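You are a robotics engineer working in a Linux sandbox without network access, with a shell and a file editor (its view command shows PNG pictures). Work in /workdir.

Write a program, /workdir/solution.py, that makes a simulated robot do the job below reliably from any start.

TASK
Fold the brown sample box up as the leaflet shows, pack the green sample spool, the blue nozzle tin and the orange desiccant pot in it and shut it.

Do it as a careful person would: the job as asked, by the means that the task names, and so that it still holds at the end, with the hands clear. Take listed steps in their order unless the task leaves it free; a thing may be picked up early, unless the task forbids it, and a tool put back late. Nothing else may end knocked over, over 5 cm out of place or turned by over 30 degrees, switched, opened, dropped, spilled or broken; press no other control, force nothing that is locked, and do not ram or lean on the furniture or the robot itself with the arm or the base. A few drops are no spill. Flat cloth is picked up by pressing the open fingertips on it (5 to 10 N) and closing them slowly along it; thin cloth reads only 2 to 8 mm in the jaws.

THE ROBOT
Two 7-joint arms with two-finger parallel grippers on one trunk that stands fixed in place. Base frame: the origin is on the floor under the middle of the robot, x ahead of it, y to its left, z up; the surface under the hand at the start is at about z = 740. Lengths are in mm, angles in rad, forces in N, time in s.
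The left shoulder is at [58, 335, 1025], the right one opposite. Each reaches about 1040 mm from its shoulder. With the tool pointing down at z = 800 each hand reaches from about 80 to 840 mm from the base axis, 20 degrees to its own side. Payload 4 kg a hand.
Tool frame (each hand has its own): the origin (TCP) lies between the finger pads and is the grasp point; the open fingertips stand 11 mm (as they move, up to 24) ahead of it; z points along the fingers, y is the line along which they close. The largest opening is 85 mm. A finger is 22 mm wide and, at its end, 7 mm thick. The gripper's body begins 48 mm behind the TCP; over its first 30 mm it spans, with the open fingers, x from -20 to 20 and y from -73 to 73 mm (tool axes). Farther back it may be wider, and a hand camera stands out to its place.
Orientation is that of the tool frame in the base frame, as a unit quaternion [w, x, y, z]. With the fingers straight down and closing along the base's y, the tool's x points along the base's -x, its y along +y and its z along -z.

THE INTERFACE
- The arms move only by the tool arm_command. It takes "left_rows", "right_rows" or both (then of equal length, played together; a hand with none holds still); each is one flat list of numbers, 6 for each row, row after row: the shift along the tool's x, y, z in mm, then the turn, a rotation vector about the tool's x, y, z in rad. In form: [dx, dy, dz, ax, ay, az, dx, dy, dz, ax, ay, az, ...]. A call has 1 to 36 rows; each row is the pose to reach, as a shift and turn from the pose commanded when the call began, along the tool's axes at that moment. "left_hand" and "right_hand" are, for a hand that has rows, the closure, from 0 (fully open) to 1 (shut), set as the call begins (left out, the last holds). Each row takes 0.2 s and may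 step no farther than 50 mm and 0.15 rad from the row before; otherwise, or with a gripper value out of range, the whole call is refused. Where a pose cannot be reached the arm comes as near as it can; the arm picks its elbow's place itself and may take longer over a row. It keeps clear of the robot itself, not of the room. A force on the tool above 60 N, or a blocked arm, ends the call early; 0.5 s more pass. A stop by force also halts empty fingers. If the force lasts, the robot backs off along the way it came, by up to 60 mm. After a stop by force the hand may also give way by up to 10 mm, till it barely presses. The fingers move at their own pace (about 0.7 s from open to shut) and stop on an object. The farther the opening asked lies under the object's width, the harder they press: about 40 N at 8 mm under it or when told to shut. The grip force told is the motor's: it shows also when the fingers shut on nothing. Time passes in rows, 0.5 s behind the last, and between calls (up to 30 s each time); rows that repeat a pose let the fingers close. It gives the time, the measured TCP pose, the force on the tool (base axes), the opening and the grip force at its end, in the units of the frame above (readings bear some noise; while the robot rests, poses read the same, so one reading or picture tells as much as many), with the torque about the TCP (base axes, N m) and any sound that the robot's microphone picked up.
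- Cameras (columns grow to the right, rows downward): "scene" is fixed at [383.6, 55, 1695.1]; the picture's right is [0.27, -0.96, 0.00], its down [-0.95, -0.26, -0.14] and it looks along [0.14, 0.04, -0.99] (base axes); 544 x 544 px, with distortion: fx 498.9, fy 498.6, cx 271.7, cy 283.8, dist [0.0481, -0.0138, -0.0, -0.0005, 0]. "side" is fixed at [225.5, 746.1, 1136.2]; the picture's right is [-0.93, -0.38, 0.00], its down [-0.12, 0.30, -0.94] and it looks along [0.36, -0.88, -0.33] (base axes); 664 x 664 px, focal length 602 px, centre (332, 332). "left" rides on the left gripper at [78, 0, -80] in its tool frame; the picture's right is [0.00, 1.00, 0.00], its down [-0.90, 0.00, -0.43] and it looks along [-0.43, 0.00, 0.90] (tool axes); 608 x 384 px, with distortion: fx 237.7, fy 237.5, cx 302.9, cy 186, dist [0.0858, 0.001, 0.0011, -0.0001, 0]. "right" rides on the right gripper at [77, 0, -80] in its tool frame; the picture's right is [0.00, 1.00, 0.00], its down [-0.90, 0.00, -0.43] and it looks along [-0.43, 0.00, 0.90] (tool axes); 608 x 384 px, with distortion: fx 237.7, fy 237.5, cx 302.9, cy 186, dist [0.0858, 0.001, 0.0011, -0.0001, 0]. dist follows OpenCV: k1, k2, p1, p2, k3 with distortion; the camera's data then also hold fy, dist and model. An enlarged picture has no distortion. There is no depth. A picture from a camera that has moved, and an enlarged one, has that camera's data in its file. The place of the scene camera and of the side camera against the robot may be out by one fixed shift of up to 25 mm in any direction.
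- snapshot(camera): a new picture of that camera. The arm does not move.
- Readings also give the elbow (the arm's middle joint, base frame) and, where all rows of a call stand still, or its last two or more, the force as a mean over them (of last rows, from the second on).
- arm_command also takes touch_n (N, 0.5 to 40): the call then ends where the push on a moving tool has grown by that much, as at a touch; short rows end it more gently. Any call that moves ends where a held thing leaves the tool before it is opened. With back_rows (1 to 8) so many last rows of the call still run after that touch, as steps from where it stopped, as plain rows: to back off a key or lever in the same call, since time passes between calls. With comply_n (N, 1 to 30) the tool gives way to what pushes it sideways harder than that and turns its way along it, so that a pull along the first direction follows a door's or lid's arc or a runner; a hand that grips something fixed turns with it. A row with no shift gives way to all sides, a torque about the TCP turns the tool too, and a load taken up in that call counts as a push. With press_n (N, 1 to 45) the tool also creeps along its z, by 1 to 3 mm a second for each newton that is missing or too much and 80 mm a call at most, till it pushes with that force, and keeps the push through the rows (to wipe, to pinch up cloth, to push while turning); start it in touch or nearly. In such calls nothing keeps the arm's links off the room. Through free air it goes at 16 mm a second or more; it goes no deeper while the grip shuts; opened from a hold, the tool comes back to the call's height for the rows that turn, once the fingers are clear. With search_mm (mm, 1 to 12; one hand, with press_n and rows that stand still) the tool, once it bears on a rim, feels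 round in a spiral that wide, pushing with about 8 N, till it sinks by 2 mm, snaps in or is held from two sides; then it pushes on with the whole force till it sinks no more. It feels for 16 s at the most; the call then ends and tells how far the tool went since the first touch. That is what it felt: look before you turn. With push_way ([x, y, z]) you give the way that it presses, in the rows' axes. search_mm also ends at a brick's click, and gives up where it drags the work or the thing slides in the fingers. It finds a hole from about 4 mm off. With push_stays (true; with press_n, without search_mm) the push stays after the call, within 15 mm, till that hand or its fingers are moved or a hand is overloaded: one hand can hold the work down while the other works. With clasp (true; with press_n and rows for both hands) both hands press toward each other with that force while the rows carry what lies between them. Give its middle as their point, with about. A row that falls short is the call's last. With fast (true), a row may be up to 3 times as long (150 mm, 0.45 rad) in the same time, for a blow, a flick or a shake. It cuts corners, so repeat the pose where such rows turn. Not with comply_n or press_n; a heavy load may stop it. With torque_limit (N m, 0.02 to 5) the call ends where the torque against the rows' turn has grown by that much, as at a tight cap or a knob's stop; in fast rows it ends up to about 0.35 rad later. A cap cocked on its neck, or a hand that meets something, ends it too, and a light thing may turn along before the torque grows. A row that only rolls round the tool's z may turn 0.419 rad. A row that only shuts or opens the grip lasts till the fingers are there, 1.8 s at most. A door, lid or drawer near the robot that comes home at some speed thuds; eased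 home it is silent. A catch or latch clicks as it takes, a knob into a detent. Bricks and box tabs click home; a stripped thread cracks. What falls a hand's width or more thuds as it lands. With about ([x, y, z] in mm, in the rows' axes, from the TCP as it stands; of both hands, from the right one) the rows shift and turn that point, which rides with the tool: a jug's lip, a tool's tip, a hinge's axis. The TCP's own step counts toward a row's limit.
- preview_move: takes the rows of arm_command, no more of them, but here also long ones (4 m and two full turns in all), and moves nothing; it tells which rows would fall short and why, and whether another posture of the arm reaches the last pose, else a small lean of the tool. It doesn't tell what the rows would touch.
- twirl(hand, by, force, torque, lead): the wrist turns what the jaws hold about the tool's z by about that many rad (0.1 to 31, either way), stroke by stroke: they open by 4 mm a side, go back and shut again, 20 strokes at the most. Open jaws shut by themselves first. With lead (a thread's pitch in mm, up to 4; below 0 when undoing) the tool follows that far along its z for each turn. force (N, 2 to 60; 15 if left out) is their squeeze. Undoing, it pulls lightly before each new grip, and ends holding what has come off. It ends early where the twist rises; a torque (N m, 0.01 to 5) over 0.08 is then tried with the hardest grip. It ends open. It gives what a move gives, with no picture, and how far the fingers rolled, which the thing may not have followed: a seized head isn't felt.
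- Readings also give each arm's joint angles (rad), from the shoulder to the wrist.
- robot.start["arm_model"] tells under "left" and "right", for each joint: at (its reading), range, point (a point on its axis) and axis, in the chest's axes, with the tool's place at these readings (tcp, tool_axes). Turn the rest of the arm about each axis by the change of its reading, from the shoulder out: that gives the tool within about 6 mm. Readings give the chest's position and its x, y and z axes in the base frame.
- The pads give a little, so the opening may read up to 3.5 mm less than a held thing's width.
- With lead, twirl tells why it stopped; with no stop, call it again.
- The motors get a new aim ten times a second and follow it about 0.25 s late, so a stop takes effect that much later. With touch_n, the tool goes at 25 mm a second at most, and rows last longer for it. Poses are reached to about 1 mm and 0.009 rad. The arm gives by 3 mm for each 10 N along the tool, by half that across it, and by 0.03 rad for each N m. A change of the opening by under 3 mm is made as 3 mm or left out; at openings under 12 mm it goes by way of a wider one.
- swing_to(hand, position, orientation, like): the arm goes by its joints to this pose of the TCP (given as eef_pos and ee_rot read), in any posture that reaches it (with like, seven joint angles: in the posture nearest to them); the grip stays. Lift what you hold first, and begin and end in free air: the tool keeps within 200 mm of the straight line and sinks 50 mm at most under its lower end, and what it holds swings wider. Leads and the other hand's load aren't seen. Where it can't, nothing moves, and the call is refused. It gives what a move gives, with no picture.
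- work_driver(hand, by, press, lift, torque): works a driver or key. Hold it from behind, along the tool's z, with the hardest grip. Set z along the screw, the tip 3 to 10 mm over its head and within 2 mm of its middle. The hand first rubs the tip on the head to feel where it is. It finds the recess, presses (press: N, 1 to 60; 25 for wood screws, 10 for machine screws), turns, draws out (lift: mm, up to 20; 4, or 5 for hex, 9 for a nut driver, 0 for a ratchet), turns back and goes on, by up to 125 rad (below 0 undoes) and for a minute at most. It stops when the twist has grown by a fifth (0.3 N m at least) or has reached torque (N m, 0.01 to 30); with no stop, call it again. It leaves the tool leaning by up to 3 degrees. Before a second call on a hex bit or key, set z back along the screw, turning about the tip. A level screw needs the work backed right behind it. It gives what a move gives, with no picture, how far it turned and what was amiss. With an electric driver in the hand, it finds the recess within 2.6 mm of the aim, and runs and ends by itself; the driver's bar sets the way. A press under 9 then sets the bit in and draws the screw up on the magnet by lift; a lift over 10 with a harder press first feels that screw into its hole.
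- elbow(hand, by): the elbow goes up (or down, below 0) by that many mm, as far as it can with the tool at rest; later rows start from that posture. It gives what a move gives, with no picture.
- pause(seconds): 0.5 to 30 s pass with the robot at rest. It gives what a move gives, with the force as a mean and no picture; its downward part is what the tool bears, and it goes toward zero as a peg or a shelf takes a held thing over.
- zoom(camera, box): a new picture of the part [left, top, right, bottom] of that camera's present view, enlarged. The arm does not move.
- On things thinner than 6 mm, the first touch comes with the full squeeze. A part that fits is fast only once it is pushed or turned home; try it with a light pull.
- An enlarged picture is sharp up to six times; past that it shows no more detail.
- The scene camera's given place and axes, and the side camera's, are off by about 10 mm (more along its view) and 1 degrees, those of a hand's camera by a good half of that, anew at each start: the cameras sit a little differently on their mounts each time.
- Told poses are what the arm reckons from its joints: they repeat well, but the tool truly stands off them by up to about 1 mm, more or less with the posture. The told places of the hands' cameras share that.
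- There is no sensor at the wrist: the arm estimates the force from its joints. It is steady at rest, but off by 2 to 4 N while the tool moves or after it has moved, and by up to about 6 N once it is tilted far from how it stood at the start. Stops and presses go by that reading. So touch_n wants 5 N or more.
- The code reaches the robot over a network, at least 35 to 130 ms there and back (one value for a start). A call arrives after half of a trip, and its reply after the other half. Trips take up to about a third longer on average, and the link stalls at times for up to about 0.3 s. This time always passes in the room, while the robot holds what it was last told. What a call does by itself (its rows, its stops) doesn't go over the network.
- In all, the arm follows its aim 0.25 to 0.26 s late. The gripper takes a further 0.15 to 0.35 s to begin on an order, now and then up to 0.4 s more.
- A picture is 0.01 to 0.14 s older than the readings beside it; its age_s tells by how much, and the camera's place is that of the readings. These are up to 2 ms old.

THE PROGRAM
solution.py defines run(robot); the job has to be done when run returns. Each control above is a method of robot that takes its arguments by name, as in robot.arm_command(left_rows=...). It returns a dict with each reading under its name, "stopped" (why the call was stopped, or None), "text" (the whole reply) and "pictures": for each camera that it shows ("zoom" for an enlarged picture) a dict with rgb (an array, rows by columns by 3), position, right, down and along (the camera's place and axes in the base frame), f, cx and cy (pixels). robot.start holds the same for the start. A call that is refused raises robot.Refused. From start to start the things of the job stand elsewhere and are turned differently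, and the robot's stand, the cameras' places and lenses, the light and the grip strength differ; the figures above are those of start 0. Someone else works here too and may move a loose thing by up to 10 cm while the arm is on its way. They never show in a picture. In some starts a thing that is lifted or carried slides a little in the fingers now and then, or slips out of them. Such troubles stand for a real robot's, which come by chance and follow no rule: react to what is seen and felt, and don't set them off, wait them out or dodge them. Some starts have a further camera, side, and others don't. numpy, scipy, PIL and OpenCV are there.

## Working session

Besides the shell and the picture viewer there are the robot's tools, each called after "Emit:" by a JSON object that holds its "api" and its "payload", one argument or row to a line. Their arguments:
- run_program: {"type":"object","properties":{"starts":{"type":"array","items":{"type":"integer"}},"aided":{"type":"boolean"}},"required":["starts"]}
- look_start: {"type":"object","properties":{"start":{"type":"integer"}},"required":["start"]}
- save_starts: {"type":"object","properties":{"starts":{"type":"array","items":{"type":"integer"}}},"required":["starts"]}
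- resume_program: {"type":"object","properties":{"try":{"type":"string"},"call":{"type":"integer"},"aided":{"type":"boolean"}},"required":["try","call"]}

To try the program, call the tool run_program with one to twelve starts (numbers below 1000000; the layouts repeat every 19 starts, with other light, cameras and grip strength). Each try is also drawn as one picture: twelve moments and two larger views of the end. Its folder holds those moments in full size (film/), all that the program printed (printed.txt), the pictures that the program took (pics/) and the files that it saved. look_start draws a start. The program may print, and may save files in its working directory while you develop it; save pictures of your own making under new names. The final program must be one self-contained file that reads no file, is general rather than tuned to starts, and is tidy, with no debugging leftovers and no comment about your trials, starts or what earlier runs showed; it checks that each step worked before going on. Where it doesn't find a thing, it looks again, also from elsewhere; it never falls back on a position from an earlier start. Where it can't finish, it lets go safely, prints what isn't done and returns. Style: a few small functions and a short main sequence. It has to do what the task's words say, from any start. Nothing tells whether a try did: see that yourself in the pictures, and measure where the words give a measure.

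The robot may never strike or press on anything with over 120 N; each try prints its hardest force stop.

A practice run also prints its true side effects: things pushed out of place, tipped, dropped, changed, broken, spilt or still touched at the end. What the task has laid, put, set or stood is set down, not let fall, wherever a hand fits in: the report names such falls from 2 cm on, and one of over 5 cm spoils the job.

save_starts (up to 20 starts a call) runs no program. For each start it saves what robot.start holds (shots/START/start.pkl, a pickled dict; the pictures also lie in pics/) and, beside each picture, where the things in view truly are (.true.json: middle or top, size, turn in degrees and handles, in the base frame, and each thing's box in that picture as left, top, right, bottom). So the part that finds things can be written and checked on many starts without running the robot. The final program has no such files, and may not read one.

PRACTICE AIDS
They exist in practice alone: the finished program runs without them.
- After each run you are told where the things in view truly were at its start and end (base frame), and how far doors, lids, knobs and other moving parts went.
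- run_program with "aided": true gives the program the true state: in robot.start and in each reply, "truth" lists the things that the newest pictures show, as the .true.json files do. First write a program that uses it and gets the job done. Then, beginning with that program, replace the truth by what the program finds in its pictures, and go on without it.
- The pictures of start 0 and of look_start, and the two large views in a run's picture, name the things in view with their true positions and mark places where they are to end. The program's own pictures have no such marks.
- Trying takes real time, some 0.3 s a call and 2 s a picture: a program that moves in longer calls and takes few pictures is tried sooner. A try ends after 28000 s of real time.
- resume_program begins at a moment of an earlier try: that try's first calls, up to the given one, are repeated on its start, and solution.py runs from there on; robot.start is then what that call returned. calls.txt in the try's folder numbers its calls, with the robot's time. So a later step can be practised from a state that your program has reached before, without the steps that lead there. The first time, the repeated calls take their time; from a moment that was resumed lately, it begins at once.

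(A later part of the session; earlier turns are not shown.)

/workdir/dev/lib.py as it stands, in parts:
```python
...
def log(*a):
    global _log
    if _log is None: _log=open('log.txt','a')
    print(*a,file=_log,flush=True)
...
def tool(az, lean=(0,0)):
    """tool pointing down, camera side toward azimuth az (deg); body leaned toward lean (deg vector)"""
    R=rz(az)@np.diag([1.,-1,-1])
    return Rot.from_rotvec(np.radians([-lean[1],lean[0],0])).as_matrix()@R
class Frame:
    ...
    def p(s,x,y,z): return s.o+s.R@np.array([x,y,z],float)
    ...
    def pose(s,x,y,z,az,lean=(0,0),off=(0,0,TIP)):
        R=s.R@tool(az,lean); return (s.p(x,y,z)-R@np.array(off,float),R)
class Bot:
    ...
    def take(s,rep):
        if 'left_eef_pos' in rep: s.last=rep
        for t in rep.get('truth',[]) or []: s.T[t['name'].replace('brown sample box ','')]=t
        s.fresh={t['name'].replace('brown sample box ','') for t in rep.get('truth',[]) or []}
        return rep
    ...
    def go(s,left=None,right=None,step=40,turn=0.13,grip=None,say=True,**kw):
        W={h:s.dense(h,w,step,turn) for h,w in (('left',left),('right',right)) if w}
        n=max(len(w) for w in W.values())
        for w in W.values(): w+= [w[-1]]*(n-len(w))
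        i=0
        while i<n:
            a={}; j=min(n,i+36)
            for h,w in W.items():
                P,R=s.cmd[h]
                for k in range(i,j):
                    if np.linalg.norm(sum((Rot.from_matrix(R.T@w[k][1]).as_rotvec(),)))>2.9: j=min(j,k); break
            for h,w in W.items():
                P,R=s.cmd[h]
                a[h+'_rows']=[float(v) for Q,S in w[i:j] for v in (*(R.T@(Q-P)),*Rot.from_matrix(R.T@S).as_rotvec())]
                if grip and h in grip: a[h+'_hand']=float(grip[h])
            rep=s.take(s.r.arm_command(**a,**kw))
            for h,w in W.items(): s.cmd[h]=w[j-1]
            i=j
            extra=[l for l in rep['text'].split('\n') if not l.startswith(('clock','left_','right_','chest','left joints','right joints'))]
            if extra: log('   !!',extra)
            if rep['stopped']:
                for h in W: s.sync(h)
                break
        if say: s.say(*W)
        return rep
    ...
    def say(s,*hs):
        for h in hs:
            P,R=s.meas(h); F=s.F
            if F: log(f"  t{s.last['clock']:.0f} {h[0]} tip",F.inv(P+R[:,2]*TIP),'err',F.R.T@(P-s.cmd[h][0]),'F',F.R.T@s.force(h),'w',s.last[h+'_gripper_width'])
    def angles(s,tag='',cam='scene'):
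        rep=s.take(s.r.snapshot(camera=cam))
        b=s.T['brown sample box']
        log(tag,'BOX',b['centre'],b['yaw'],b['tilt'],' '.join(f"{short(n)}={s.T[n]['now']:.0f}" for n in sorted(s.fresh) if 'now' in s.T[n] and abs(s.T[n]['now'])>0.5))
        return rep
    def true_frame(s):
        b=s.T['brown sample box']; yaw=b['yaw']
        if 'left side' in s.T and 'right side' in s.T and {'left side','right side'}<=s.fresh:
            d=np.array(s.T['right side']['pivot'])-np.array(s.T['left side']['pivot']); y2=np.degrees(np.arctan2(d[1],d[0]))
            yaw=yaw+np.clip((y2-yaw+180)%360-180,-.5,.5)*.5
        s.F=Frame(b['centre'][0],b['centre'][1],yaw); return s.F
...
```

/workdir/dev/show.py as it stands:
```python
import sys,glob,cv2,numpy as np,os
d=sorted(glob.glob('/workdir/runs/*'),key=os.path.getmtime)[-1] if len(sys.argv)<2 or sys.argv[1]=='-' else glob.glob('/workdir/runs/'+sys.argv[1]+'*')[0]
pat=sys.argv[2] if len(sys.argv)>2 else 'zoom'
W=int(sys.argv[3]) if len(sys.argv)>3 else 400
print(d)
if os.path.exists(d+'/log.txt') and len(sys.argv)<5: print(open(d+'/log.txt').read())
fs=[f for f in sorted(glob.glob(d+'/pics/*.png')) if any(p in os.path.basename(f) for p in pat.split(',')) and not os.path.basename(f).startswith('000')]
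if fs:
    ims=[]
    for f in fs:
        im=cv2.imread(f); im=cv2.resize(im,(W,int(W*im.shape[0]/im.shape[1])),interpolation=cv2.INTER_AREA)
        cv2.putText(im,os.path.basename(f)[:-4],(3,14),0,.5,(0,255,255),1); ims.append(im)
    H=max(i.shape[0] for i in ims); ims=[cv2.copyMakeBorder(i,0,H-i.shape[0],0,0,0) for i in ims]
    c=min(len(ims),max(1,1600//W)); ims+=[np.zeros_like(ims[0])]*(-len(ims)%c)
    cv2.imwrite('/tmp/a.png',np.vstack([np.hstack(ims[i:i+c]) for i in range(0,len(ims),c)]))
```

Emit:
{"api": "run_program", "payload": {
  "starts": [14],
  "aided": true
}}

```text
start 14: the program ran to its end; ended at 20 s after 25 calls; force stops 0; side effects: none; picture: runs/005_start14/film.png
truly, at the start (base frame, mm): brown sample box middle [509.0, 13.0, 741.0], turned -95.0 degrees; green sample spool middle [618.0, 219.0, 752.0], turned 55.0 degrees; brown sample box inside top [511.0, 13.0, 743.0], turned -95.0 degrees; blue nozzle tin middle [605.0, -210.0, 750.0], turned 27.0 degrees; orange desiccant pot middle [648.0, -140.0, 754.0], turned 178.0 degrees; brown sample box left side middle [519.0, 125.0, 741.0], turned to 0.0 degrees (shut 90.0, open 0.0); brown sample box right side middle [499.0, -98.0, 741.0], turned to 0.0 degrees (shut 90.0, open 0.0); brown sample box left front ear middle [428.0, 133.0, 741.0], turned to -0.0 degrees (shut 90.0, open 0.0); brown sample box right back ear middle [588.0, -106.0, 741.0], turned to 0.0 degrees (shut 90.0, open 0.0); brown sample box right front ear middle [408.0, -90.0, 741.0], turned to -0.0 degrees (shut 90.0, open 0.0); brown sample box left back ear middle [608.0, 117.0, 741.0], turned to 0.0 degrees (shut 90.0, open 0.0); brown sample box right lid wing middle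 [676.0, -105.0, 741.0], turned to 0.0 degrees (shut 90.0, open 0.0); brown sample box front wall middle [420.0, 21.0, 741.0], turned to -0.0 degrees (shut 90.0, open 0.0); brown sample box wall top middle [396.0, 24.0, 741.0], turned to -0.0 degrees (shut 90.0, open 0.0); brown sample box inner wall middle [372.0, 26.0, 741.0], turned to -0.0 degrees (shut 90.0, open 0.0); brown sample box left lid wing middle [694.0, 99.0, 741.0], turned to 0.0 degrees (shut 90.0, open 0.0)
truly, at the end (base frame, mm): brown sample box middle [509.0, 13.0, 741.0], turned -95.0 degrees; green sample spool middle [618.0, 219.0, 752.0], turned 55.0 degrees; brown sample box inside top [511.0, 13.0, 743.0], turned -95.0 degrees; blue nozzle tin middle [605.0, -210.0, 750.0], turned 27.0 degrees; orange desiccant pot middle [648.0, -140.0, 754.0], turned 178.0 degrees; brown sample box right side middle [499.0, -98.0, 741.0], turned to 0.0 degrees (shut 90.0, open 0.0); brown sample box left side middle [519.0, 125.0, 741.0], turned to 0.0 degrees (shut 90.0, open 0.0); brown sample box right back ear middle [588.0, -106.0, 741.0], turned to 0.0 degrees (shut 90.0, open 0.0); brown sample box right front ear middle [408.0, -90.0, 741.0], turned to -0.0 degrees (shut 90.0, open 0.0); brown sample box left back ear middle [608.0, 117.0, 741.0], turned to 0.0 degrees (shut 90.0, open 0.0); brown sample box back wall middle [598.0, 5.0, 741.0], turned to -0.0 degrees (shut 90.0, open 0.0); brown sample box front wall middle [420.0, 21.0, 741.0], turned to -0.0 degrees (shut 90.0, open 0.0); brown sample box wall top middle [396.0, 24.0, 741.0], turned to -0.0 degrees (shut 90.0, open 0.0); brown sample box left front ear middle [428.0, 133.0, 741.0], turned to -0.0 degrees (shut 90.0, open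 0.0); brown sample box inner wall middle [372.0, 26.0, 741.0], turned to -0.0 degrees (shut 90.0, open 0.0); brown sample box right lid wing middle [676.0, -105.0, 741.0], turned to 0.0 degrees (shut 90.0, open 0.0)
truly, parts that move: brown sample box left side turns from 90 (shut) to 0 (open) degrees: 0 at the start, 0 to 0 on the way, 0 at the end; brown sample box right side turns from 90 (shut) to 0 (open) degrees: 0 at the start, 0 to 0 on the way, 0 at the end; brown sample box left front ear turns from 90 (shut) to 0 (open) degrees: -0 at the start, -0 to -0 on the way, -0 at the end; brown sample box right back ear turns from 90 (shut) to 0 (open) degrees: 0 at the start, 0 to 0 on the way, 0 at the end; brown sample box right front ear turns from 90 (shut) to 0 (open) degrees: -0 at the start, -0 to -0 on the way, -0 at the end; brown sample box left back ear turns from 90 (shut) to 0 (open) degrees: 0 at the start, 0 to 0 on the way, 0 at the end; brown sample box right lid wing turns from 90 (shut) to 0 (open) degrees: 0 at the start, 0 to 0 on the way, 0 at the end; brown sample box front wall turns from 90 (shut) to 0 (open) degrees: -0 at the start, -0 to -0 on the way, -0 at the end
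```

```bash
cd /workdir; python3 dev/show.py - zoom 660
```

```text
/workdir/runs/005_start14
   !! ['left hand out of reach, approached as far as the arm can: row 10 (row 10: joint 6, 7 at its end (1 is at the shoulder); short by 9.0 mm and 0.07 rad)']
  t3 l tip [-164.6   18.3  150.5] err [-19.6 -21.8  50.5] F [ 2.  -0.8 -0.8] w 0.0
  t3 r tip [ 77.    0.5 130.2] err [32.   0.6 30.2] F [-1.1  1.6 -0.2] w 0.0
  t4 l tip [-164.4   18.1   60.8] err [-19.3 -22.   50.8] F [-1.5 -1.9 -2.4] w 0.0
  t4 r tip [76.4  0.6 40.6] err [31.4  0.7 30.6] F [ 0.8 -0.4  0.3] w 0.0
  t5 l tip [-164.1   18.6   54.4] err [-19.  -21.5  50.4] F [-1.3 -1.3 -1.1] w 0.0
  t5 r tip [76.8  0.9 34.3] err [31.8  1.  30.3] F [-1.4  0.7 -1.3] w 0.0
  t6 l tip [-163.9   18.6   52.6] err [-18.8 -21.4  50.6] F [-0.6 -1.1 -1.3] w 0.0
  t6 r tip [76.9  0.8 32.4] err [31.9  0.9 30.4] F [-0.6  0.2  0.2] w 0.0
  t7 l tip [-164.2   18.4   51.5] err [-19.2 -21.7  50.5] F [-0.3 -1.7 -1. ] w 0.0
  t7 r tip [76.8  0.9 31.4] err [31.8  1.  30.4] F [-0.2 -0.1  0.6] w 0.0
  t9 l tip [-163.8   18.4   50.5] err [-18.8 -21.6  50.5] F [-0.9 -1.7 -1.3] w 0.0
  t9 r tip [76.9  0.8 30.4] err [31.9  0.9 30.4] F [0.1 0.5 0.6] w 0.0
  t10 l tip [-163.9   18.4   50.5] err [-18.9 -21.7  51.5] F [-0.9 -1.7 -1.2] w 0.0
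  t10 r tip [76.9  1.  29.3] err [31.9  1.1 30.3] F [-0.1  0.9 -0.1] w 0.0
  t10 l tip [-164.1   18.4   49.6] err [-19.1 -21.7  51.6] F [-0.7 -1.2 -1.3] w 0.0
  t10 r tip [76.9  0.9 28.3] err [31.9  1.  30.3] F [-1.2  1.4  0.5] w 0.0
  t11 l tip [-163.9   18.5   51.7] err [-18.8 -21.5  51. ] F [-0.9 -1.6 -1.8] w 0.0
  t11 r tip [76.8  1.  26. ] err [31.8  1.1 30. ] F [-0.5  1.7  1.3] w 0.0
  t12 l tip [-161.3   19.9   51.6] err [-19.2 -20.2  50.9] F [-1.8 -2.4 -0.9] w 0.0
  t13 l tip [-160.5   19.6   51.8] err [-19.5 -20.4  51.1] F [-2.2 -2.7 -1.3] w 0.0
  t14 l tip [-159.4   20.4   51.8] err [-19.4 -19.6  51.1] F [-2.  -2.3 -1.2] w 0.0
  t15 l tip [-159.    21.5   51.7] err [-20.  -18.6  51. ] F [-2.2 -2.4 -1.1] w 0.0
  t15 l tip [-158.1   21.2   51.8] err [-20.1 -18.8  51.1] F [-2.4 -2.6 -0.8] w 0.0
  t16 l tip [-156.9   21.8   51.7] err [-19.9 -18.2  51. ] F [-2.1 -3.  -0.1] w 0.0
  t16 r tip [76.9  1.  26.2] err [31.9  1.1 30.2] F [-0.6  1.8  1.4] w 0.0
  t17 l tip [-156.8   21.8   55.5] err [-19.8 -18.2  51.5] F [-1.5 -2.3 -0.1] w 0.0
 BOX [509.0, 13.0, 741.0] -95.0 0 
  t18 l tip [-156.1   22.3   58.9] err [-20.  -17.7  50.9] F [-2.  -1.5 -0.5] w 0.0
 BOX [509.0, 13.0, 741.0] -95.0 0 
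  t19 l tip [-154.4   24.    64.5] err [-20.4 -16.1  51.5] F [-1.3 -1.6 -1.4] w 0.0
 BOX [509.0, 13.0, 741.0] -95.0 0 
  t20 l tip [-150.8   24.4   68.6] err [-20.8 -15.7  50.6] F [-2.7 -1.7 -1.5] w 0.0
 BOX [509.0, 13.0, 741.0] -95.0 0 
```

View /tmp/a.png

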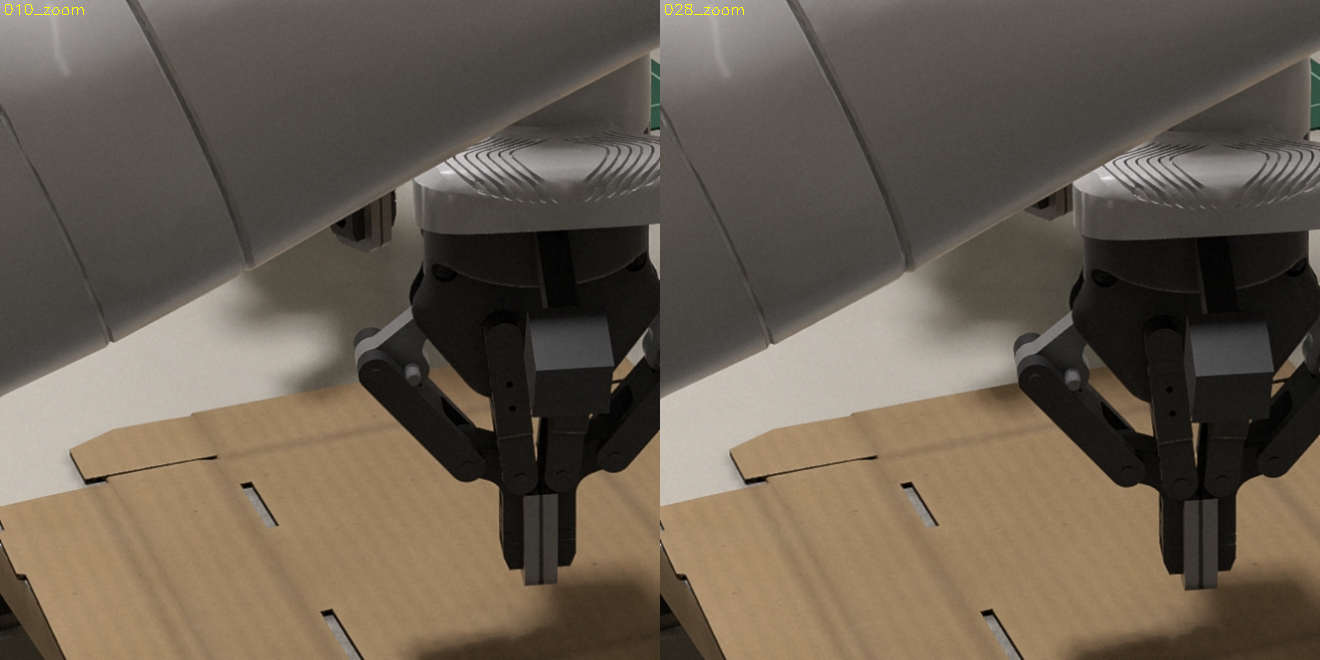

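```bash
cd /workdir; cat >> dev/lib.py <<'E'

SH={'left':np.array([58.,335,1025]),'right':np.array([58.,-335,1025])}
def split(R):
    """R = lean * tool(az): returns az (deg), lean rotvec"""
    z=R[:,2]; ax=np.cross([0,0,-1.],z); n=np.linalg.norm(ax)
    rv=ax/n*np.arctan2(n,-z[2]) if n>1e-9 else np.zeros(3)
    x=Rot.from_rotvec(-rv).as_matrix()@R[:,0]
    return np.degrees(np.arctan2(x[1],x[0])),rv
def wrap(a): return (a+180)%360-180
def fore_az(h,P,R):
    w=P-R[:,2]*309-SH[h]
    return np.degrees(np.arctan2(w[1],w[0]))+(-20 if h=='left' else 20)
def flight(b,h,pose):
    P,R=b.cmd[h]; Q,S=pose
    a0,l0=split(R); a1,l1=split(S)
    j7=np.degrees(b.last[h+'_joint angles'][6])*(-1 if h=='left' else 1)
    f0=fore_az(h,P,R); a0=f0+j7+wrap(a0-f0-j7)
    f1=fore_az(h,Q,S); a1=f1+wrap(a1-f1)
    n=int(max(1,np.ceil(max(np.linalg.norm(Q-P)/45,(abs(np.radians(a1-a0))+np.linalg.norm(l1-l0))/.14))))
    return [(P+(Q-P)*t,Rot.from_rotvec(l0+(l1-l0)*t).as_matrix()@tool(a0+(a1-a0)*t)) for t in np.arange(1,n+1)/n]
def fly(b,grip=None,**poses):
    return b.go(**{h:flight(b,h,p) for h,p in poses.items()},step=49,turn=.149,grip=grip)
def view(b,p,size=130,cam='side'):
    if not hasattr(b,'cams'): b.cams={}
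    if cam not in b.cams or cam in SH: b.cams[cam]=b.r.start['pictures'].get(cam) if cam in b.r.start['pictures'] and cam not in SH else b.r.snapshot(camera=cam)['pictures'][cam]
    c=b.cams[cam]; H,W=c['rgb'].shape[:2]
    d=p-c['position']; z=d@c['along']; u=c['cx']+c['f']*(d@c['right'])/z; v=c['cy']+c['f']*(d@c['down'])/z; r=size*c['f']/z
    return b.take(b.r.zoom(camera=cam,box=[int(max(0,u-r)),int(max(0,v-r)),int(min(W,u+r)),int(min(H,v+r))]))
E
sed -i "s/            if rep\['stopped'\]:/            if rep['stopped'] or any('short by' in e for e in extra):/" dev/lib.py
cat > /tmp/m.py <<'E'
import cv2, numpy as np, json
ims=[cv2.resize(cv2.imread(f'shots/{i}/pics/000_side.png'),(320,320),interpolation=cv2.INTER_AREA) for i in range(19)]+[np.zeros((320,320,3),np.uint8)]
cv2.imwrite('/tmp/b.png',np.vstack([np.hstack(ims[i*5:i*5+5]) for i in range(4)]))
for i in range(19): print(i,json.load(open(f'shots/{i}/pics/000_side.json'))['position'],json.load(open(f'shots/{i}/pics/000_scene.json'))['position'])
E
python3 /tmp/m.py
```

```text
0 [225.5, 746.1, 1136.2] [383.6, 55.0, 1695.1]
1 [400.8, 770.1, 1210.6] [148.7, -24.7, 1675.4]
2 [298.2, -637.2, 1038.7] [545.3, -196.1, 1646.6]
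3 [246.2, 661.4, 1174.3] [495.9, -83.0, 1700.6]
4 [615.8, 768.4, 1138.8] [498.6, 30.1, 1734.9]
5 [177.6, 592.7, 1226.8] [459.6, -80.5, 1714.1]
6 [208.8, 822.9, 1194.1] [264.1, -146.9, 1713.7]
7 [330.0, 676.3, 1140.3] [496.7, -46.8, 1703.4]
8 [214.1, 747.3, 1046.4] [284.4, -60.5, 1732.7]
9 [-4.0, 762.7, 1187.6] [342.1, 127.4, 1724.4]
10 [104.7, 702.5, 1064.4] [310.8, -63.6, 1684.2]
11 [349.0, 819.0, 1087.6] [174.5, 52.3, 2036.9]
12 [54.0, 747.1, 1131.2] [362.1, 36.0, 1746.2]
13 [188.2, -588.5, 1179.0] [466.2, 65.1, 1718.6]
14 [84.6, -923.9, 1332.2] [205.7, 127.8, 1979.5]
15 [575.3, -775.3, 1084.1] [390.9, 1.3, 1719.1]
16 [404.1, 732.0, 1203.9] [217.5, 321.8, 1982.2]
17 [192.8, 707.7, 1197.4] [387.6, 119.0, 2028.6]
18 [333.3, 796.5, 1062.8] [125.2, 126.2, 1954.2]
```

View /tmp/b.png

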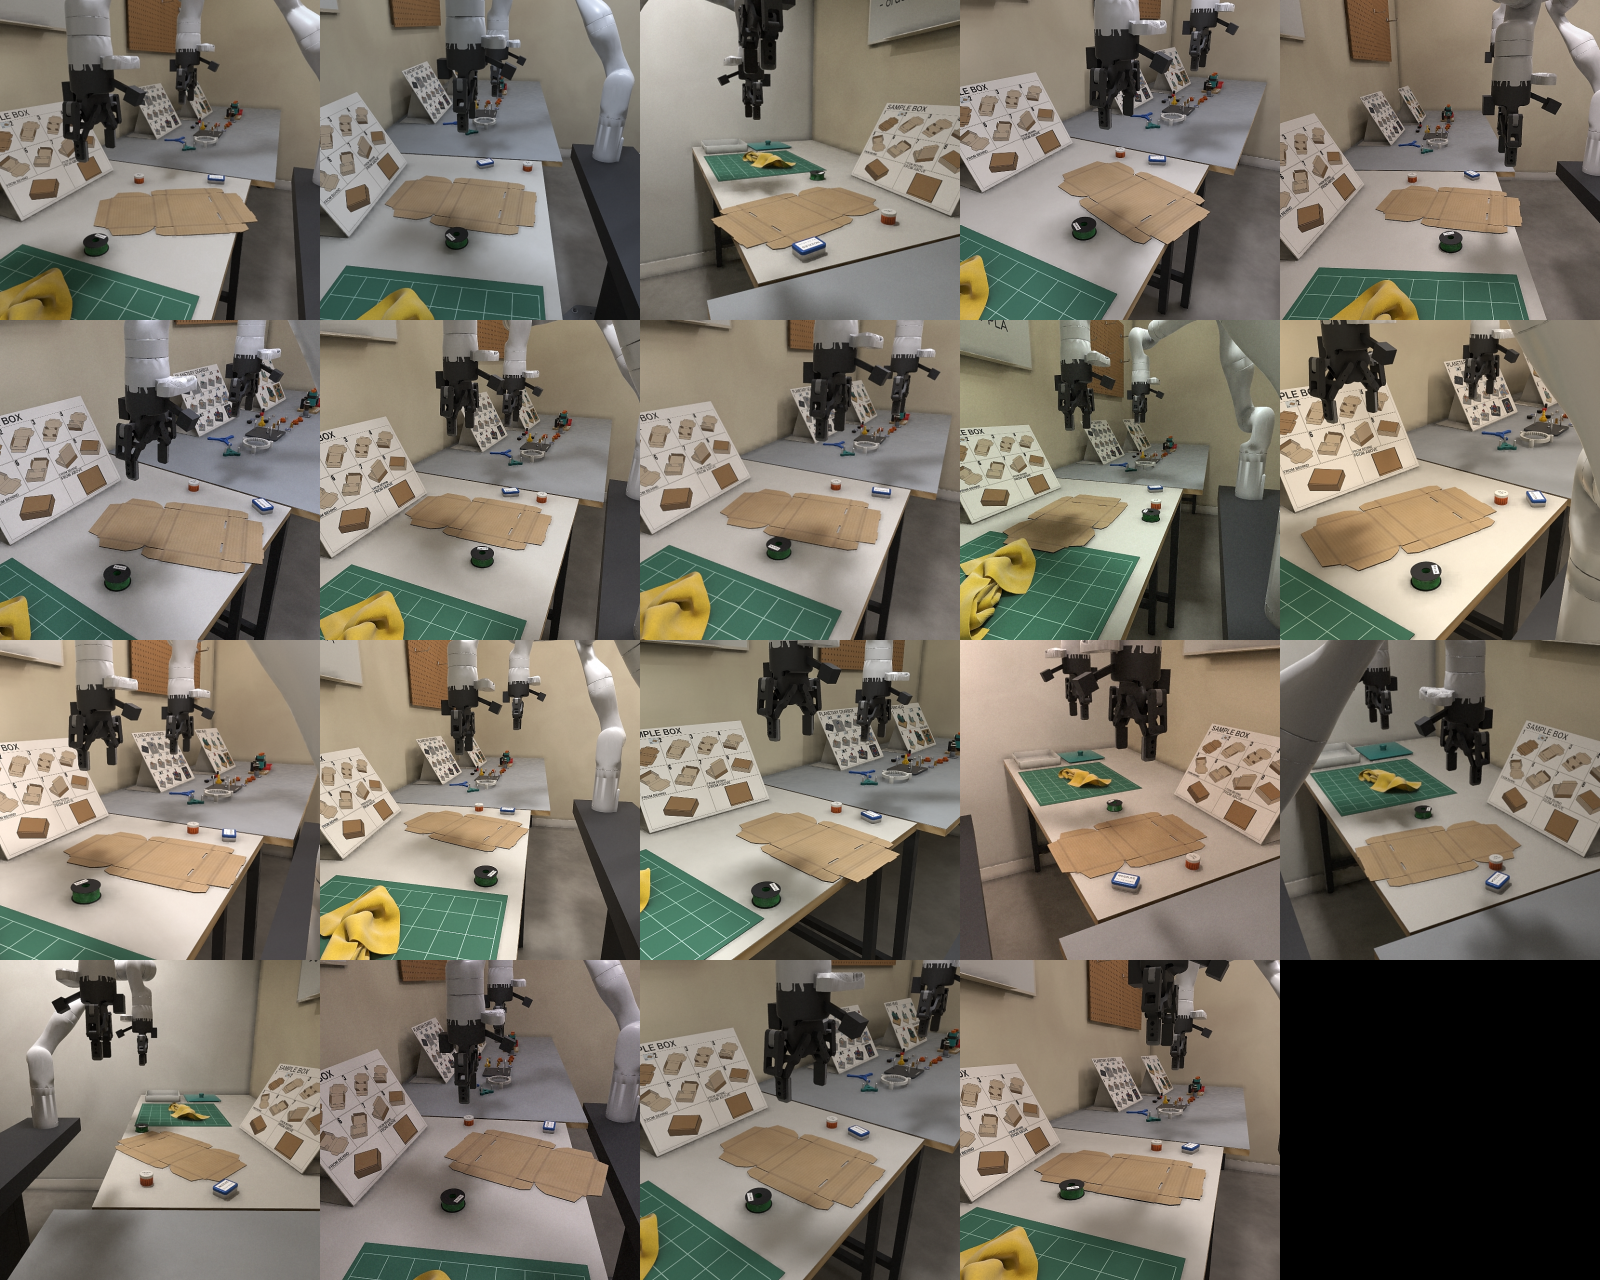

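```bash
cd /workdir; cat > solution.py <<'E'
import sys; sys.path.insert(0,'/workdir/dev')
from lib import *
def run(robot):
    b=Bot(robot); F=b.true_frame()
    fly(b,left=F.pose(-147,0,100,0,(-15,0)),right=F.pose(50,0,100,0) ,grip={'left':1,'right':1})
    fly(b,left=F.pose(-147,0,100,0,(-15,0)),right=F.pose(60,0,100,0) ,grip={'left':1,'right':1})
    log(b.last['left_joint angles'],b.last['right_joint angles'])
    b.go(left=[F.pose(-147,0,10,0)],right=[F.pose(60,0,10,0)])
    for z in (4,2,1,0,-1,-2):
        b.go(left=[F.pose(-147,0,z,0)],right=[F.pose(60,0,z,0)])
    view(b,F.p(-100,0,40))
    b.go(left=[F.pose(-147,0,0.7,0)],right=[F.pose(60,0,-4,0)])
    for x in (-145,-144,-143,-142,-141):
        b.go(left=[F.pose(x,0,.7,0)])
    b.say('right')
    for x,z in ((-141,4),(-140,8),(-138,13),(-134,18)):
        b.go(left=[F.pose(x,0,z,0)]); b.angles()
    view(b,F.p(-100,0,40))
E
```

```text
(no output)
```

Emit:
{"api": "run_program", "payload": {
  "starts": [6],
  "aided": true
}}

```text
start 6: the program ran to its end; ended at 23 s after 26 calls; force stops 0; side effects: kit box is still touched; picture: runs/006_start6/film.png
truly, at the start (base frame, mm): brown sample box middle [473.0, 43.0, 741.0], turned -88.0 degrees; green sample spool middle [431.0, 245.0, 752.0], turned 18.0 degrees; brown sample box inside top [475.0, 43.0, 743.0], turned -88.0 degrees; blue nozzle tin middle [487.0, -153.0, 750.0], turned 33.0 degrees; orange desiccant pot middle [373.0, -145.0, 754.0], turned 95.0 degrees; brown sample box right side middle [477.0, -69.0, 741.0], turned to 0.0 degrees (shut 90.0, open 0.0); brown sample box right back ear middle [566.0, -66.0, 741.0], turned to 0.0 degrees (shut 90.0, open 0.0); brown sample box left side middle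 [470.0, 155.0, 741.0], turned to 0.0 degrees (shut 90.0, open 0.0); brown sample box right front ear middle [385.0, -72.0, 741.0], turned to -0.0 degrees (shut 90.0, open 0.0); brown sample box left back ear middle [559.0, 158.0, 741.0], turned to 0.0 degrees (shut 90.0, open 0.0); brown sample box right lid wing middle [653.0, -54.0, 741.0], turned to 0.0 degrees (shut 90.0, open 0.0); brown sample box left front ear middle [378.0, 152.0, 741.0], turned to -0.0 degrees (shut 90.0, open 0.0); brown sample box left lid wing middle [647.0, 151.0, 741.0], turned to 0.0 degrees (shut 90.0, open 0.0); brown sample box back wall middle [563.0, 46.0, 741.0], turned to -0.0 degrees (shut 90.0, open 0.0); brown sample box front wall middle [383.0, 40.0, 741.0], turned to -0.0 degrees (shut 90.0, open 0.0); brown sample box lid middle [647.0, 49.0, 741.0], turned to 0.0 degrees (shut 90.0, open 0.0)
truly, at the end (base frame, mm): brown sample box middle [473.0, 43.0, 741.0], turned -88.0 degrees; green sample spool middle [431.0, 245.0, 752.0], turned 18.0 degrees; brown sample box inside top [475.0, 43.0, 743.0], turned -88.0 degrees; blue nozzle tin middle [487.0, -153.0, 750.0], turned 33.0 degrees; orange desiccant pot middle [373.0, -145.0, 754.0], turned 95.0 degrees; brown sample box left side middle [470.0, 155.0, 742.0], turned to 0.5 degrees (shut 90.0, open 0.0); brown sample box right side middle [477.0, -69.0, 741.0], turned to 0.0 degrees (shut 90.0, open 0.0); brown sample box left front ear middle [378.0, 152.0, 742.0], turned to -0.0 degrees (shut 90.0, open 0.0); brown sample box left back ear middle [559.0, 158.0, 742.0], turned to 0.0 degrees (shut 90.0, open 0.0); brown sample box right back ear middle [566.0, -66.0, 741.0], turned to 0.0 degrees (shut 90.0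, open 0.0); brown sample box right front ear middle [386.0, -72.0, 742.0], turned to 0.0 degrees (shut 90.0, open 0.0); brown sample box front wall middle [384.0, 40.0, 742.0], turned to 0.0 degrees (shut 90.0, open 0.0); brown sample box back wall middle [563.0, 46.0, 741.0], turned to 0.0 degrees (shut 90.0, open 0.0); brown sample box wall top middle [360.0, 40.0, 742.0], turned to -0.0 degrees (shut 90.0, open 0.0); brown sample box inner wall middle [336.0, 39.0, 742.0], turned to -0.0 degrees (shut 90.0, open 0.0); brown sample box right lid wing middle [653.0, -53.0, 742.0], turned to 0.0 degrees (shut 90.0, open 0.0)
truly, parts that move: brown sample box right side turns from 90 (shut) to 0 (open) degrees: 0 at the start, 0 to 0 on the way, 0 at the end; brown sample box right back ear turns from 90 (shut) to 0 (open) degrees: 0 at the start, 0 to 0 on the way, 0 at the end; brown sample box left side turns from 90 (shut) to 0 (open) degrees: 0 at the start, 0 to 3.3 on the way, 0.5 at the end; brown sample box right front ear turns from 90 (shut) to 0 (open) degrees: -0 at the start, -0 to -0 on the way, 0 at the end; brown sample box left back ear turns from 90 (shut) to 0 (open) degrees: 0 at the start, 0 to 0 on the way, 0 at the end; brown sample box right lid wing turns from 90 (shut) to 0 (open) degrees: 0 at the start, 0 to 0 on the way, 0 at the end; brown sample box left front ear turns from 90 (shut) to 0 (open) degrees: -0 at the start, -0 to -0 on the way, -0 at the end; brown sample box left lid wing turns from 90 (shut) to 0 (open) degrees: 0 at the start, 0 to 0 on the way, 0 at the end
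```

```bash
cd /workdir; python3 dev/show.py - zoom 660
```

```text
/workdir/runs/006_start6
  t8 l tip [-147.3   -0.1  100. ] err [-0.4 -0.1  0. ] F [ 0.2 -2.5  0.1] w 0.0
  t8 r tip [49.8  0.2 99.7] err [-0.3  0.1 -0.3] F [-0.5 -0.8 -0.4] w 0.0
  t9 l tip [-147.3   -0.1  100. ] err [-0.4 -0.1  0. ] F [ 0.3 -2.2  0.1] w 0.0
  t9 r tip [59.7 -0.7 99.8] err [-0.3 -0.7 -0.2] F [-1.1 -0.9  0.3] w 0.0
[-0.124, 0.524, -0.351, 1.906, -0.134, 0.688, 1.463] [0.853, 0.684, 0.346, 1.524, -0.257, 0.977, -1.974]
  t10 l tip [-146.7    0.4    9.6] err [ 0.2  0.5 -0.4] F [-0.4 -1.3  0.5] w 0.0
  t10 r tip [59.9  0.8 10.1] err [-0.1  0.7  0.1] F [-0.7 -1.   0.3] w 0.0
  t11 l tip [-147.2    0.     3.7] err [-0.2  0.1 -0.3] F [-0.1 -3.7  0.1] w 0.0
  t11 r tip [60.5 -0.3  4.1] err [ 0.4 -0.4  0.1] F [-1.7 -1.4  0.7] w 0.0
  t11 l tip [-147.1    0.2    2.4] err [-0.1  0.3  0.4] F [-0.9 -3.6  1.8] w 0.0
  t11 r tip [60.1  0.1  2.9] err [ 0.  -0.   0.9] F [-1.1 -1.9  2.7] w 0.0
  t12 l tip [-147.     0.     1.1] err [0.  0.1 0.1] F [-1.5 -1.9  1. ] w 0.0
  t12 r tip [60.1  0.1  2.9] err [ 0.  -0.   1.9] F [-0.7 -2.5  5.5] w 0.0
  t13 l tip [-147.    -0.2    0.2] err [ 0.  -0.1  0.2] F [-2.1 -3.2 -0.9] w 0.0
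  t13 r tip [60.   0.1  2.8] err [-0.1 -0.   2.8] F [-0.4 -3.   7.2] w 0.0
  t14 l tip [-146.8    0.1   -0.3] err [0.2 0.1 0.7] F [-1.2 -3.9  0.8] w 0.0
  t14 r tip [60.   0.1  2.8] err [-0.1 -0.   3.8] F [ 0.1 -3.6  9.1] w 0.0
  t15 l tip [-146.8   -0.    -0.3] err [ 0.2 -0.   1.7] F [-1.9 -4.4  4.5] w 0.0
  t15 r tip [60.   0.1  2.7] err [-0.1 -0.   4.7] F [ 0.5 -3.9 10.8] w 0.0
  t16 l tip [-146.8   -0.4    0.7] err [ 0.2 -0.3  0. ] F [ 0.6 -3.6 -0.1] w 0.0
  t16 r tip [60.   0.1  2.7] err [-0.1 -0.   6.7] F [ 1.2 -4.9 14.6] w 0.0
  t16 l tip [-145.4   -0.2    1. ] err [-0.4 -0.2  0.3] F [ 0.2 -3.6  2. ] w 0.0
  t17 l tip [-144.     0.     1.2] err [0.  0.1 0.5] F [-1.  -3.4  2.5] w 0.0
  t18 l tip [-144.     0.     1.3] err [-0.9  0.1  0.6] F [-3.2 -3.3  2.3] w 0.0
  t19 l tip [-143.9    0.1    1. ] err [-1.9  0.1  0.3] F [-4.6 -2.7  4.3] w 0.0
  t19 l tip [-143.9   -0.     1. ] err [-2.8  0.1  0.3] F [-5.3 -3.3  3.3] w 0.0
  t19 r tip [60.   0.2  2.7] err [-0.1  0.1  6.7] F [ 1.3 -4.9 14.4] w 0.0
  t20 l tip [-144.     0.1    3.3] err [-2.9  0.2 -0.7] F [-3.7 -3.1 -1.8] w 0.0
 BOX [473.0, 43.0, 741.0] -88.0 0 LS=3
  t21 l tip [-139.4   -0.6    7.9] err [ 0.6 -0.5 -0.1] F [-1.4 -1.3  0.8] w 0.0
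 BOX [473.0, 43.0, 741.0] -88.0 0 
  t22 l tip [-138.3   -0.2   13.3] err [-0.3 -0.2  0.3] F [-0.4 -2.3 -0.2] w 0.0
 BOX [473.0, 43.0, 741.0] -88.0 0 
  t23 l tip [-134.1   -0.4   17.8] err [-0.1 -0.4 -0.2] F [-1.5 -1.9  0.2] w 0.0
 BOX [473.0, 43.0, 741.0] -88.0 0 
```

View /tmp/a.png

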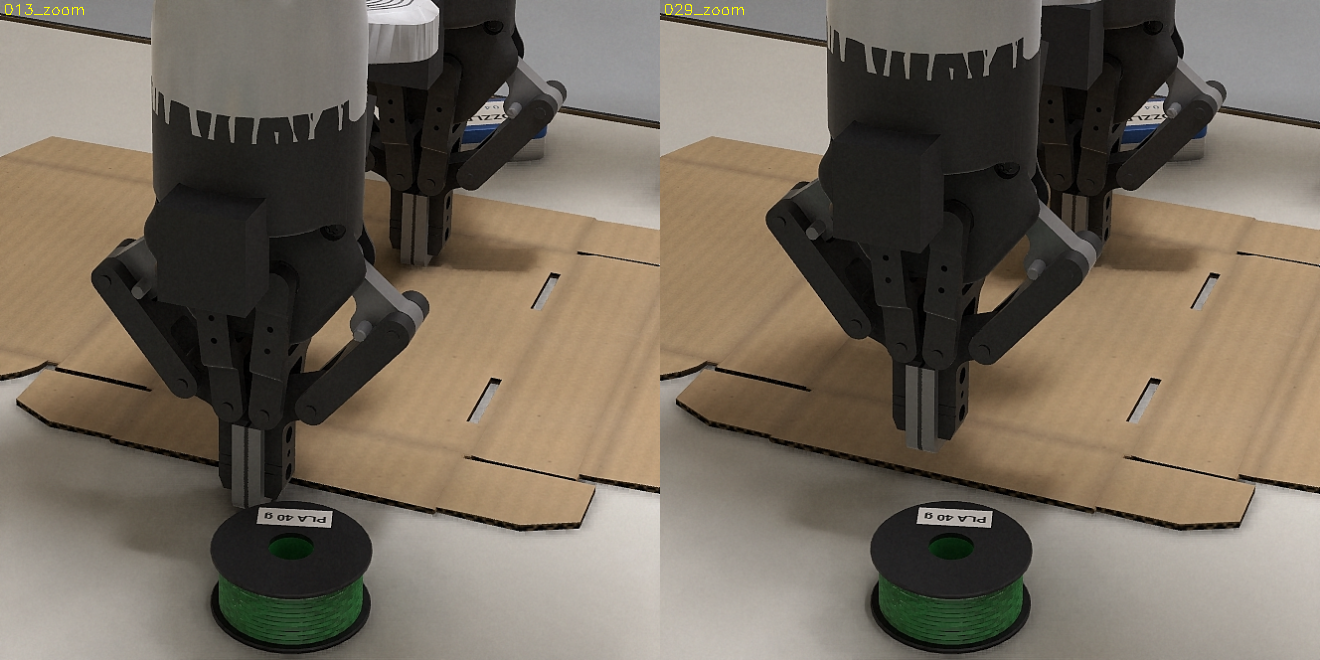

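```bash
cd /workdir; cat > solution.py <<'E'
import sys; sys.path.insert(0,'/workdir/dev')
from lib import *
def run(robot):
    b=Bot(robot); F=b.true_frame()
    fly(b,left=F.pose(-147,0,100,0),right=F.pose(70,0,100,0) ,grip={'left':1,'right':1})
    b.go(left=[F.pose(-147,0,10,0)],right=[F.pose(70,0,10,0)])
    b.go(left=[F.pose(-147,0,-0.5,0)],right=[F.pose(70,0,-10,0)])
    b.go(left=[F.pose(-137,0,-0.5,0)],step=4)
    b.angles()
    for x,z in ((-137,3),(-137,6),(-136,9),(-135,12),(-133,15),(-130,18)):
        b.go(left=[F.pose(x,0,z,0)]); b.angles()
    view(b,F.p(-100,0,40))
    for x in (-120,-110,-104,-98,-92,-86,-80):
        b.go(left=[F.pose(x,0,20,0)],step=15); b.angles('in')
        b.go(left=[F.pose(-150,0,20,0)],say=False); b.angles('out')
    view(b,F.p(-100,0,40))
    robot.pause(seconds=20); b.angles('later')
E
```

```text
(no output)
```

Emit:
{"api": "run_program", "payload": {
  "starts": [6],
  "aided": true
}}

```text
start 6: the program ran to its end; ended at 55 s after 50 calls; force stops 0; side effects: kit box is still touched; picture: runs/007_start6/film.png
truly, at the start (base frame, mm): brown sample box middle [473.0, 43.0, 741.0], turned -88.0 degrees; green sample spool middle [431.0, 245.0, 752.0], turned 18.0 degrees; brown sample box inside top [475.0, 43.0, 743.0], turned -88.0 degrees; blue nozzle tin middle [487.0, -153.0, 750.0], turned 33.0 degrees; orange desiccant pot middle [373.0, -145.0, 754.0], turned 95.0 degrees; brown sample box right side middle [477.0, -69.0, 741.0], turned to 0.0 degrees (shut 90.0, open 0.0); brown sample box right back ear middle [566.0, -66.0, 741.0], turned to 0.0 degrees (shut 90.0, open 0.0); brown sample box left side middle [470.0, 155.0, 741.0], turned to 0.0 degrees (shut 90.0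, open 0.0); brown sample box right front ear middle [385.0, -72.0, 741.0], turned to -0.0 degrees (shut 90.0, open 0.0); brown sample box left back ear middle [559.0, 158.0, 741.0], turned to 0.0 degrees (shut 90.0, open 0.0); brown sample box right lid wing middle [653.0, -54.0, 741.0], turned to 0.0 degrees (shut 90.0, open 0.0); brown sample box left front ear middle [378.0, 152.0, 741.0], turned to -0.0 degrees (shut 90.0, open 0.0); brown sample box left lid wing middle [647.0, 151.0, 741.0], turned to 0.0 degrees (shut 90.0, open 0.0); brown sample box back wall middle [563.0, 46.0, 741.0], turned to -0.0 degrees (shut 90.0, open 0.0); brown sample box front wall middle [383.0, 40.0, 741.0], turned to -0.0 degrees (shut 90.0, open 0.0); brown sample box lid middle [647.0, 49.0, 741.0], turned to 0.0 degrees (shut 90.0, open 0.0)
truly, at the end (base frame, mm): brown sample box middle [475.0, 41.0, 741.0], turned -88.0 degrees; green sample spool middle [431.0, 245.0, 752.0], turned 18.0 degrees; brown sample box inside top [477.0, 41.0, 743.0], turned -88.0 degrees; blue nozzle tin middle [487.0, -153.0, 750.0], turned 33.0 degrees; orange desiccant pot middle [373.0, -145.0, 754.0], turned 95.0 degrees; brown sample box right side middle [479.0, -71.0, 742.0], turned to 0.6 degrees (shut 90.0, open 0.0); brown sample box left side middle [471.0, 153.0, 744.0], turned to 6.1 degrees (shut 90.0, open 0.0); brown sample box right back ear middle [568.0, -67.0, 742.0], turned to 0.6 degrees (shut 90.0, open 0.0); brown sample box right front ear middle [388.0, -74.0, 742.0], turned to 0.2 degrees (shut 90.0, open 0.0); brown sample box left front ear middle [380.0, 149.0, 744.0], turned to -0.0 degrees (shut 90.0, open 0.0); brown sample box left back ear middle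 [560.0, 156.0, 744.0], turned to 0.1 degrees (shut 90.0, open 0.0); brown sample box back wall middle [565.0, 44.0, 741.0], turned to 0.1 degrees (shut 90.0, open 0.0); brown sample box front wall middle [385.0, 38.0, 742.0], turned to 0.2 degrees (shut 90.0, open 0.0); brown sample box wall top middle [362.0, 37.0, 742.0], turned to -0.0 degrees (shut 90.0, open 0.0); brown sample box inner wall middle [338.0, 36.0, 742.0], turned to -0.0 degrees (shut 90.0, open 0.0); brown sample box right lid wing middle [656.0, -54.0, 742.0], turned to 0.0 degrees (shut 90.0, open 0.0)
truly, parts that move: brown sample box right side turns from 90 (shut) to 0 (open) degrees: 0 at the start, 0 to 0.6 on the way, 0.6 at the end; brown sample box right back ear turns from 90 (shut) to 0 (open) degrees: 0 at the start, 0 to 0.7 on the way, 0.6 at the end; brown sample box left side turns from 90 (shut) to 0 (open) degrees: 0 at the start, 0 to 23.9 on the way, 6.1 at the end; brown sample box right front ear turns from 90 (shut) to 0 (open) degrees: -0 at the start, -0 to 0.2 on the way, 0.2 at the end; brown sample box left back ear turns from 90 (shut) to 0 (open) degrees: 0 at the start, 0 to 0.1 on the way, 0.1 at the end; brown sample box right lid wing turns from 90 (shut) to 0 (open) degrees: 0 at the start, 0 to 0 on the way, 0 at the end; brown sample box left front ear turns from 90 (shut) to 0 (open) degrees: -0 at the start, -0 to -0 on the way, -0 at the end; brown sample box left lid wing turns from 90 (shut) to 0 (open) degrees: 0 at the start, 0 to 0 on the way, 0 at the end
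```

```bash
cd /workdir; python3 dev/show.py - zoom 500
```

```text
/workdir/runs/007_start6
  t8 l tip [-146.7   -0.1   99.9] err [ 0.3 -0.  -0.1] F [ 0.9 -3.7  0.6] w 0.0
  t8 r tip [ 70.5  -0.3 100.4] err [ 0.5 -0.3  0.4] F [ 0.1 -0.5  0. ] w 0.0
  t9 l tip [-147.    -0.2    9.8] err [ 0.  -0.1 -0.2] F [-1.2 -3.2 -0.2] w 0.0
  t9 r tip [70.4 -0.2  9.7] err [ 0.4 -0.1 -0.3] F [ 0.1 -1.2 -1.2] w 0.0
  t11 l tip [-147.    -0.1   -0.2] err [ 0.  -0.   0.3] F [ 1.3 -2.2  1.1] w 0.0
  t11 r tip [69.8  0.8  2.7] err [-0.1  0.7 12.7] F [ 2.9 -6.3 23.6] w 0.0
  t12 l tip [-144.1    0.6   -0.2] err [-6.8  0.7  0.3] F [-11.3  -3.2   5.8] w 0.0
 BOX [473.0, 43.0, 741.0] -88.0 0 
  t13 l tip [-143.9    0.5    0.9] err [-6.6  0.6 -2.1] F [-10.1  -2.7  -0.6] w 0.0
 BOX [473.0, 43.0, 741.0] -88.0 0 LS=2
  t14 l tip [-143.7    0.5    3.8] err [-6.4  0.7 -2.2] F [-9.2 -2.1 -0.4] w 0.0
 BOX [473.0, 43.0, 741.0] -88.0 0 LS=6
  t14 l tip [-143.     0.4    6.9] err [-6.7  0.5 -2.1] F [-11.9  -2.2  -2.4] w 0.0
 BOX [473.0, 43.0, 741.0] -88.0 0 LS=10
  t15 l tip [-142.6    0.5    9.6] err [-7.2  0.6 -2.4] F [-11.5  -2.8  -1.7] w 0.0
 BOX [473.0, 43.0, 742.0] -88.0 0 LS=13
  t16 l tip [-141.4   -0.1   12.8] err [-8.   0.1 -2.2] F [-12.5  -2.2   0.7] w 0.0
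 BOX [473.0, 43.0, 741.0] -88.0 0 LS=19
  t17 l tip [-139.8    0.3   16.5] err [-9.4  0.4 -1.5] F [-13.8  -1.5   1.6] w 0.0
 BOX [473.0, 42.0, 741.0] -88.0 0 LS=24
  t18 l tip [-120.4    0.8   19.8] err [-0.3  0.9 -0.2] F [ 2.  -2.  -0.1] w 0.0
in BOX [474.0, 40.0, 741.0] -88.0 0 LS=6 RBE=1 RS=1
out BOX [474.0, 40.0, 741.0] -88.0 0 LS=6 RBE=1 RS=1
  t20 l tip [-110.1    0.3   19.7] err [ 0.   0.3 -0.3] F [ 0.5 -3.3 -0.9] w 0.0
in BOX [474.0, 40.0, 741.0] -88.0 0 LS=6 RBE=1 RS=1
out BOX [475.0, 40.0, 741.0] -88.0 0 LS=6 RBE=1 RS=1
  t22 l tip [-104.5    0.5   20.2] err [-0.4  0.5  0.2] F [ 0.4 -3.7 -1. ] w 0.0
in BOX [475.0, 40.0, 741.0] -88.0 0 LS=6 RBE=1 RS=1
out BOX [475.0, 40.0, 741.0] -88.0 0 LS=6 RBE=1 RS=1
  t25 l tip [-98.1   0.6  19.6] err [-0.   0.6 -0.4] F [-0.1 -3.   0.3] w 0.0
in BOX [475.0, 40.0, 741.0] -88.0 0 LS=6 RBE=1 RS=1
out BOX [475.0, 40.0, 741.0] -88.0 0 LS=6 RBE=1 RS=1
  t28 l tip [-91.5   0.7  19.9] err [ 0.6  0.7 -0.1] F [-0.2 -3.4  2.4] w 0.0
in BOX [475.0, 40.0, 741.0] -88.0 0 LS=6 RBE=1 RS=1
out BOX [475.0, 41.0, 741.0] -88.0 0 LS=6 RBE=1 RS=1
  t30 l tip [-85.9   0.8  19.9] err [ 0.2  0.8 -0.1] F [-1.  -3.6 -1. ] w 0.0
in BOX [475.0, 41.0, 741.0] -88.0 0 LS=6 RBE=1 RS=1
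out BOX [475.0, 41.0, 741.0] -88.0 0 LS=6 RBE=1 RS=1
  t33 l tip [-79.8   0.3  19.7] err [ 0.3  0.3 -0.3] F [-1.2 -2.5 -0.2] w 0.0
in BOX [475.0, 41.0, 741.0] -88.0 0 LS=6 RBE=1 RS=1
out BOX [475.0, 41.0, 741.0] -88.0 0 LS=6 RBE=1 RS=1
later BOX [475.0, 41.0, 741.0] -88.0 0 LS=6 RBE=1 RS=1
```

```bash
cd /workdir; cat > solution.py <<'E'
import sys; sys.path.insert(0,'/workdir/dev')
from lib import *
def run(robot):
    b=Bot(robot); F=b.true_frame()
    fly(b,left=F.pose(-147,0,100,0),right=F.pose(70,0,100,0) ,grip={'left':1,'right':1})
    b.go(left=[F.pose(-147,0,10,0)],right=[F.pose(70,0,10,0)])
    b.go(left=[F.pose(-147,0,-0.5,0)],right=[F.pose(70,0,-10,0)])
    L=41.3
    def at(u,z): return F.pose(-91.5-u-11,0,z,0)
    b.go(left=[at(L-6.5,-.5)],step=4)
    for t,d in ((10,6.5),(20,6.5),(30,6),(40,5),(50,4),(60,4)):
        t=np.radians(t); b.go(left=[at((L-d)*np.cos(t),(L-d)*np.sin(t))],step=4); b.angles()
    view(b,F.p(-100,0,40))
    for u in (10,0,-5,-10,-15,-20):
        b.go(left=[at(u,25)],step=15); b.angles('in')
        b.go(left=[at(45,25)],say=False); b.angles('out')
    view(b,F.p(-100,0,40))
    robot.pause(seconds=20); b.angles('later')
E
```

```text
(no output)
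```

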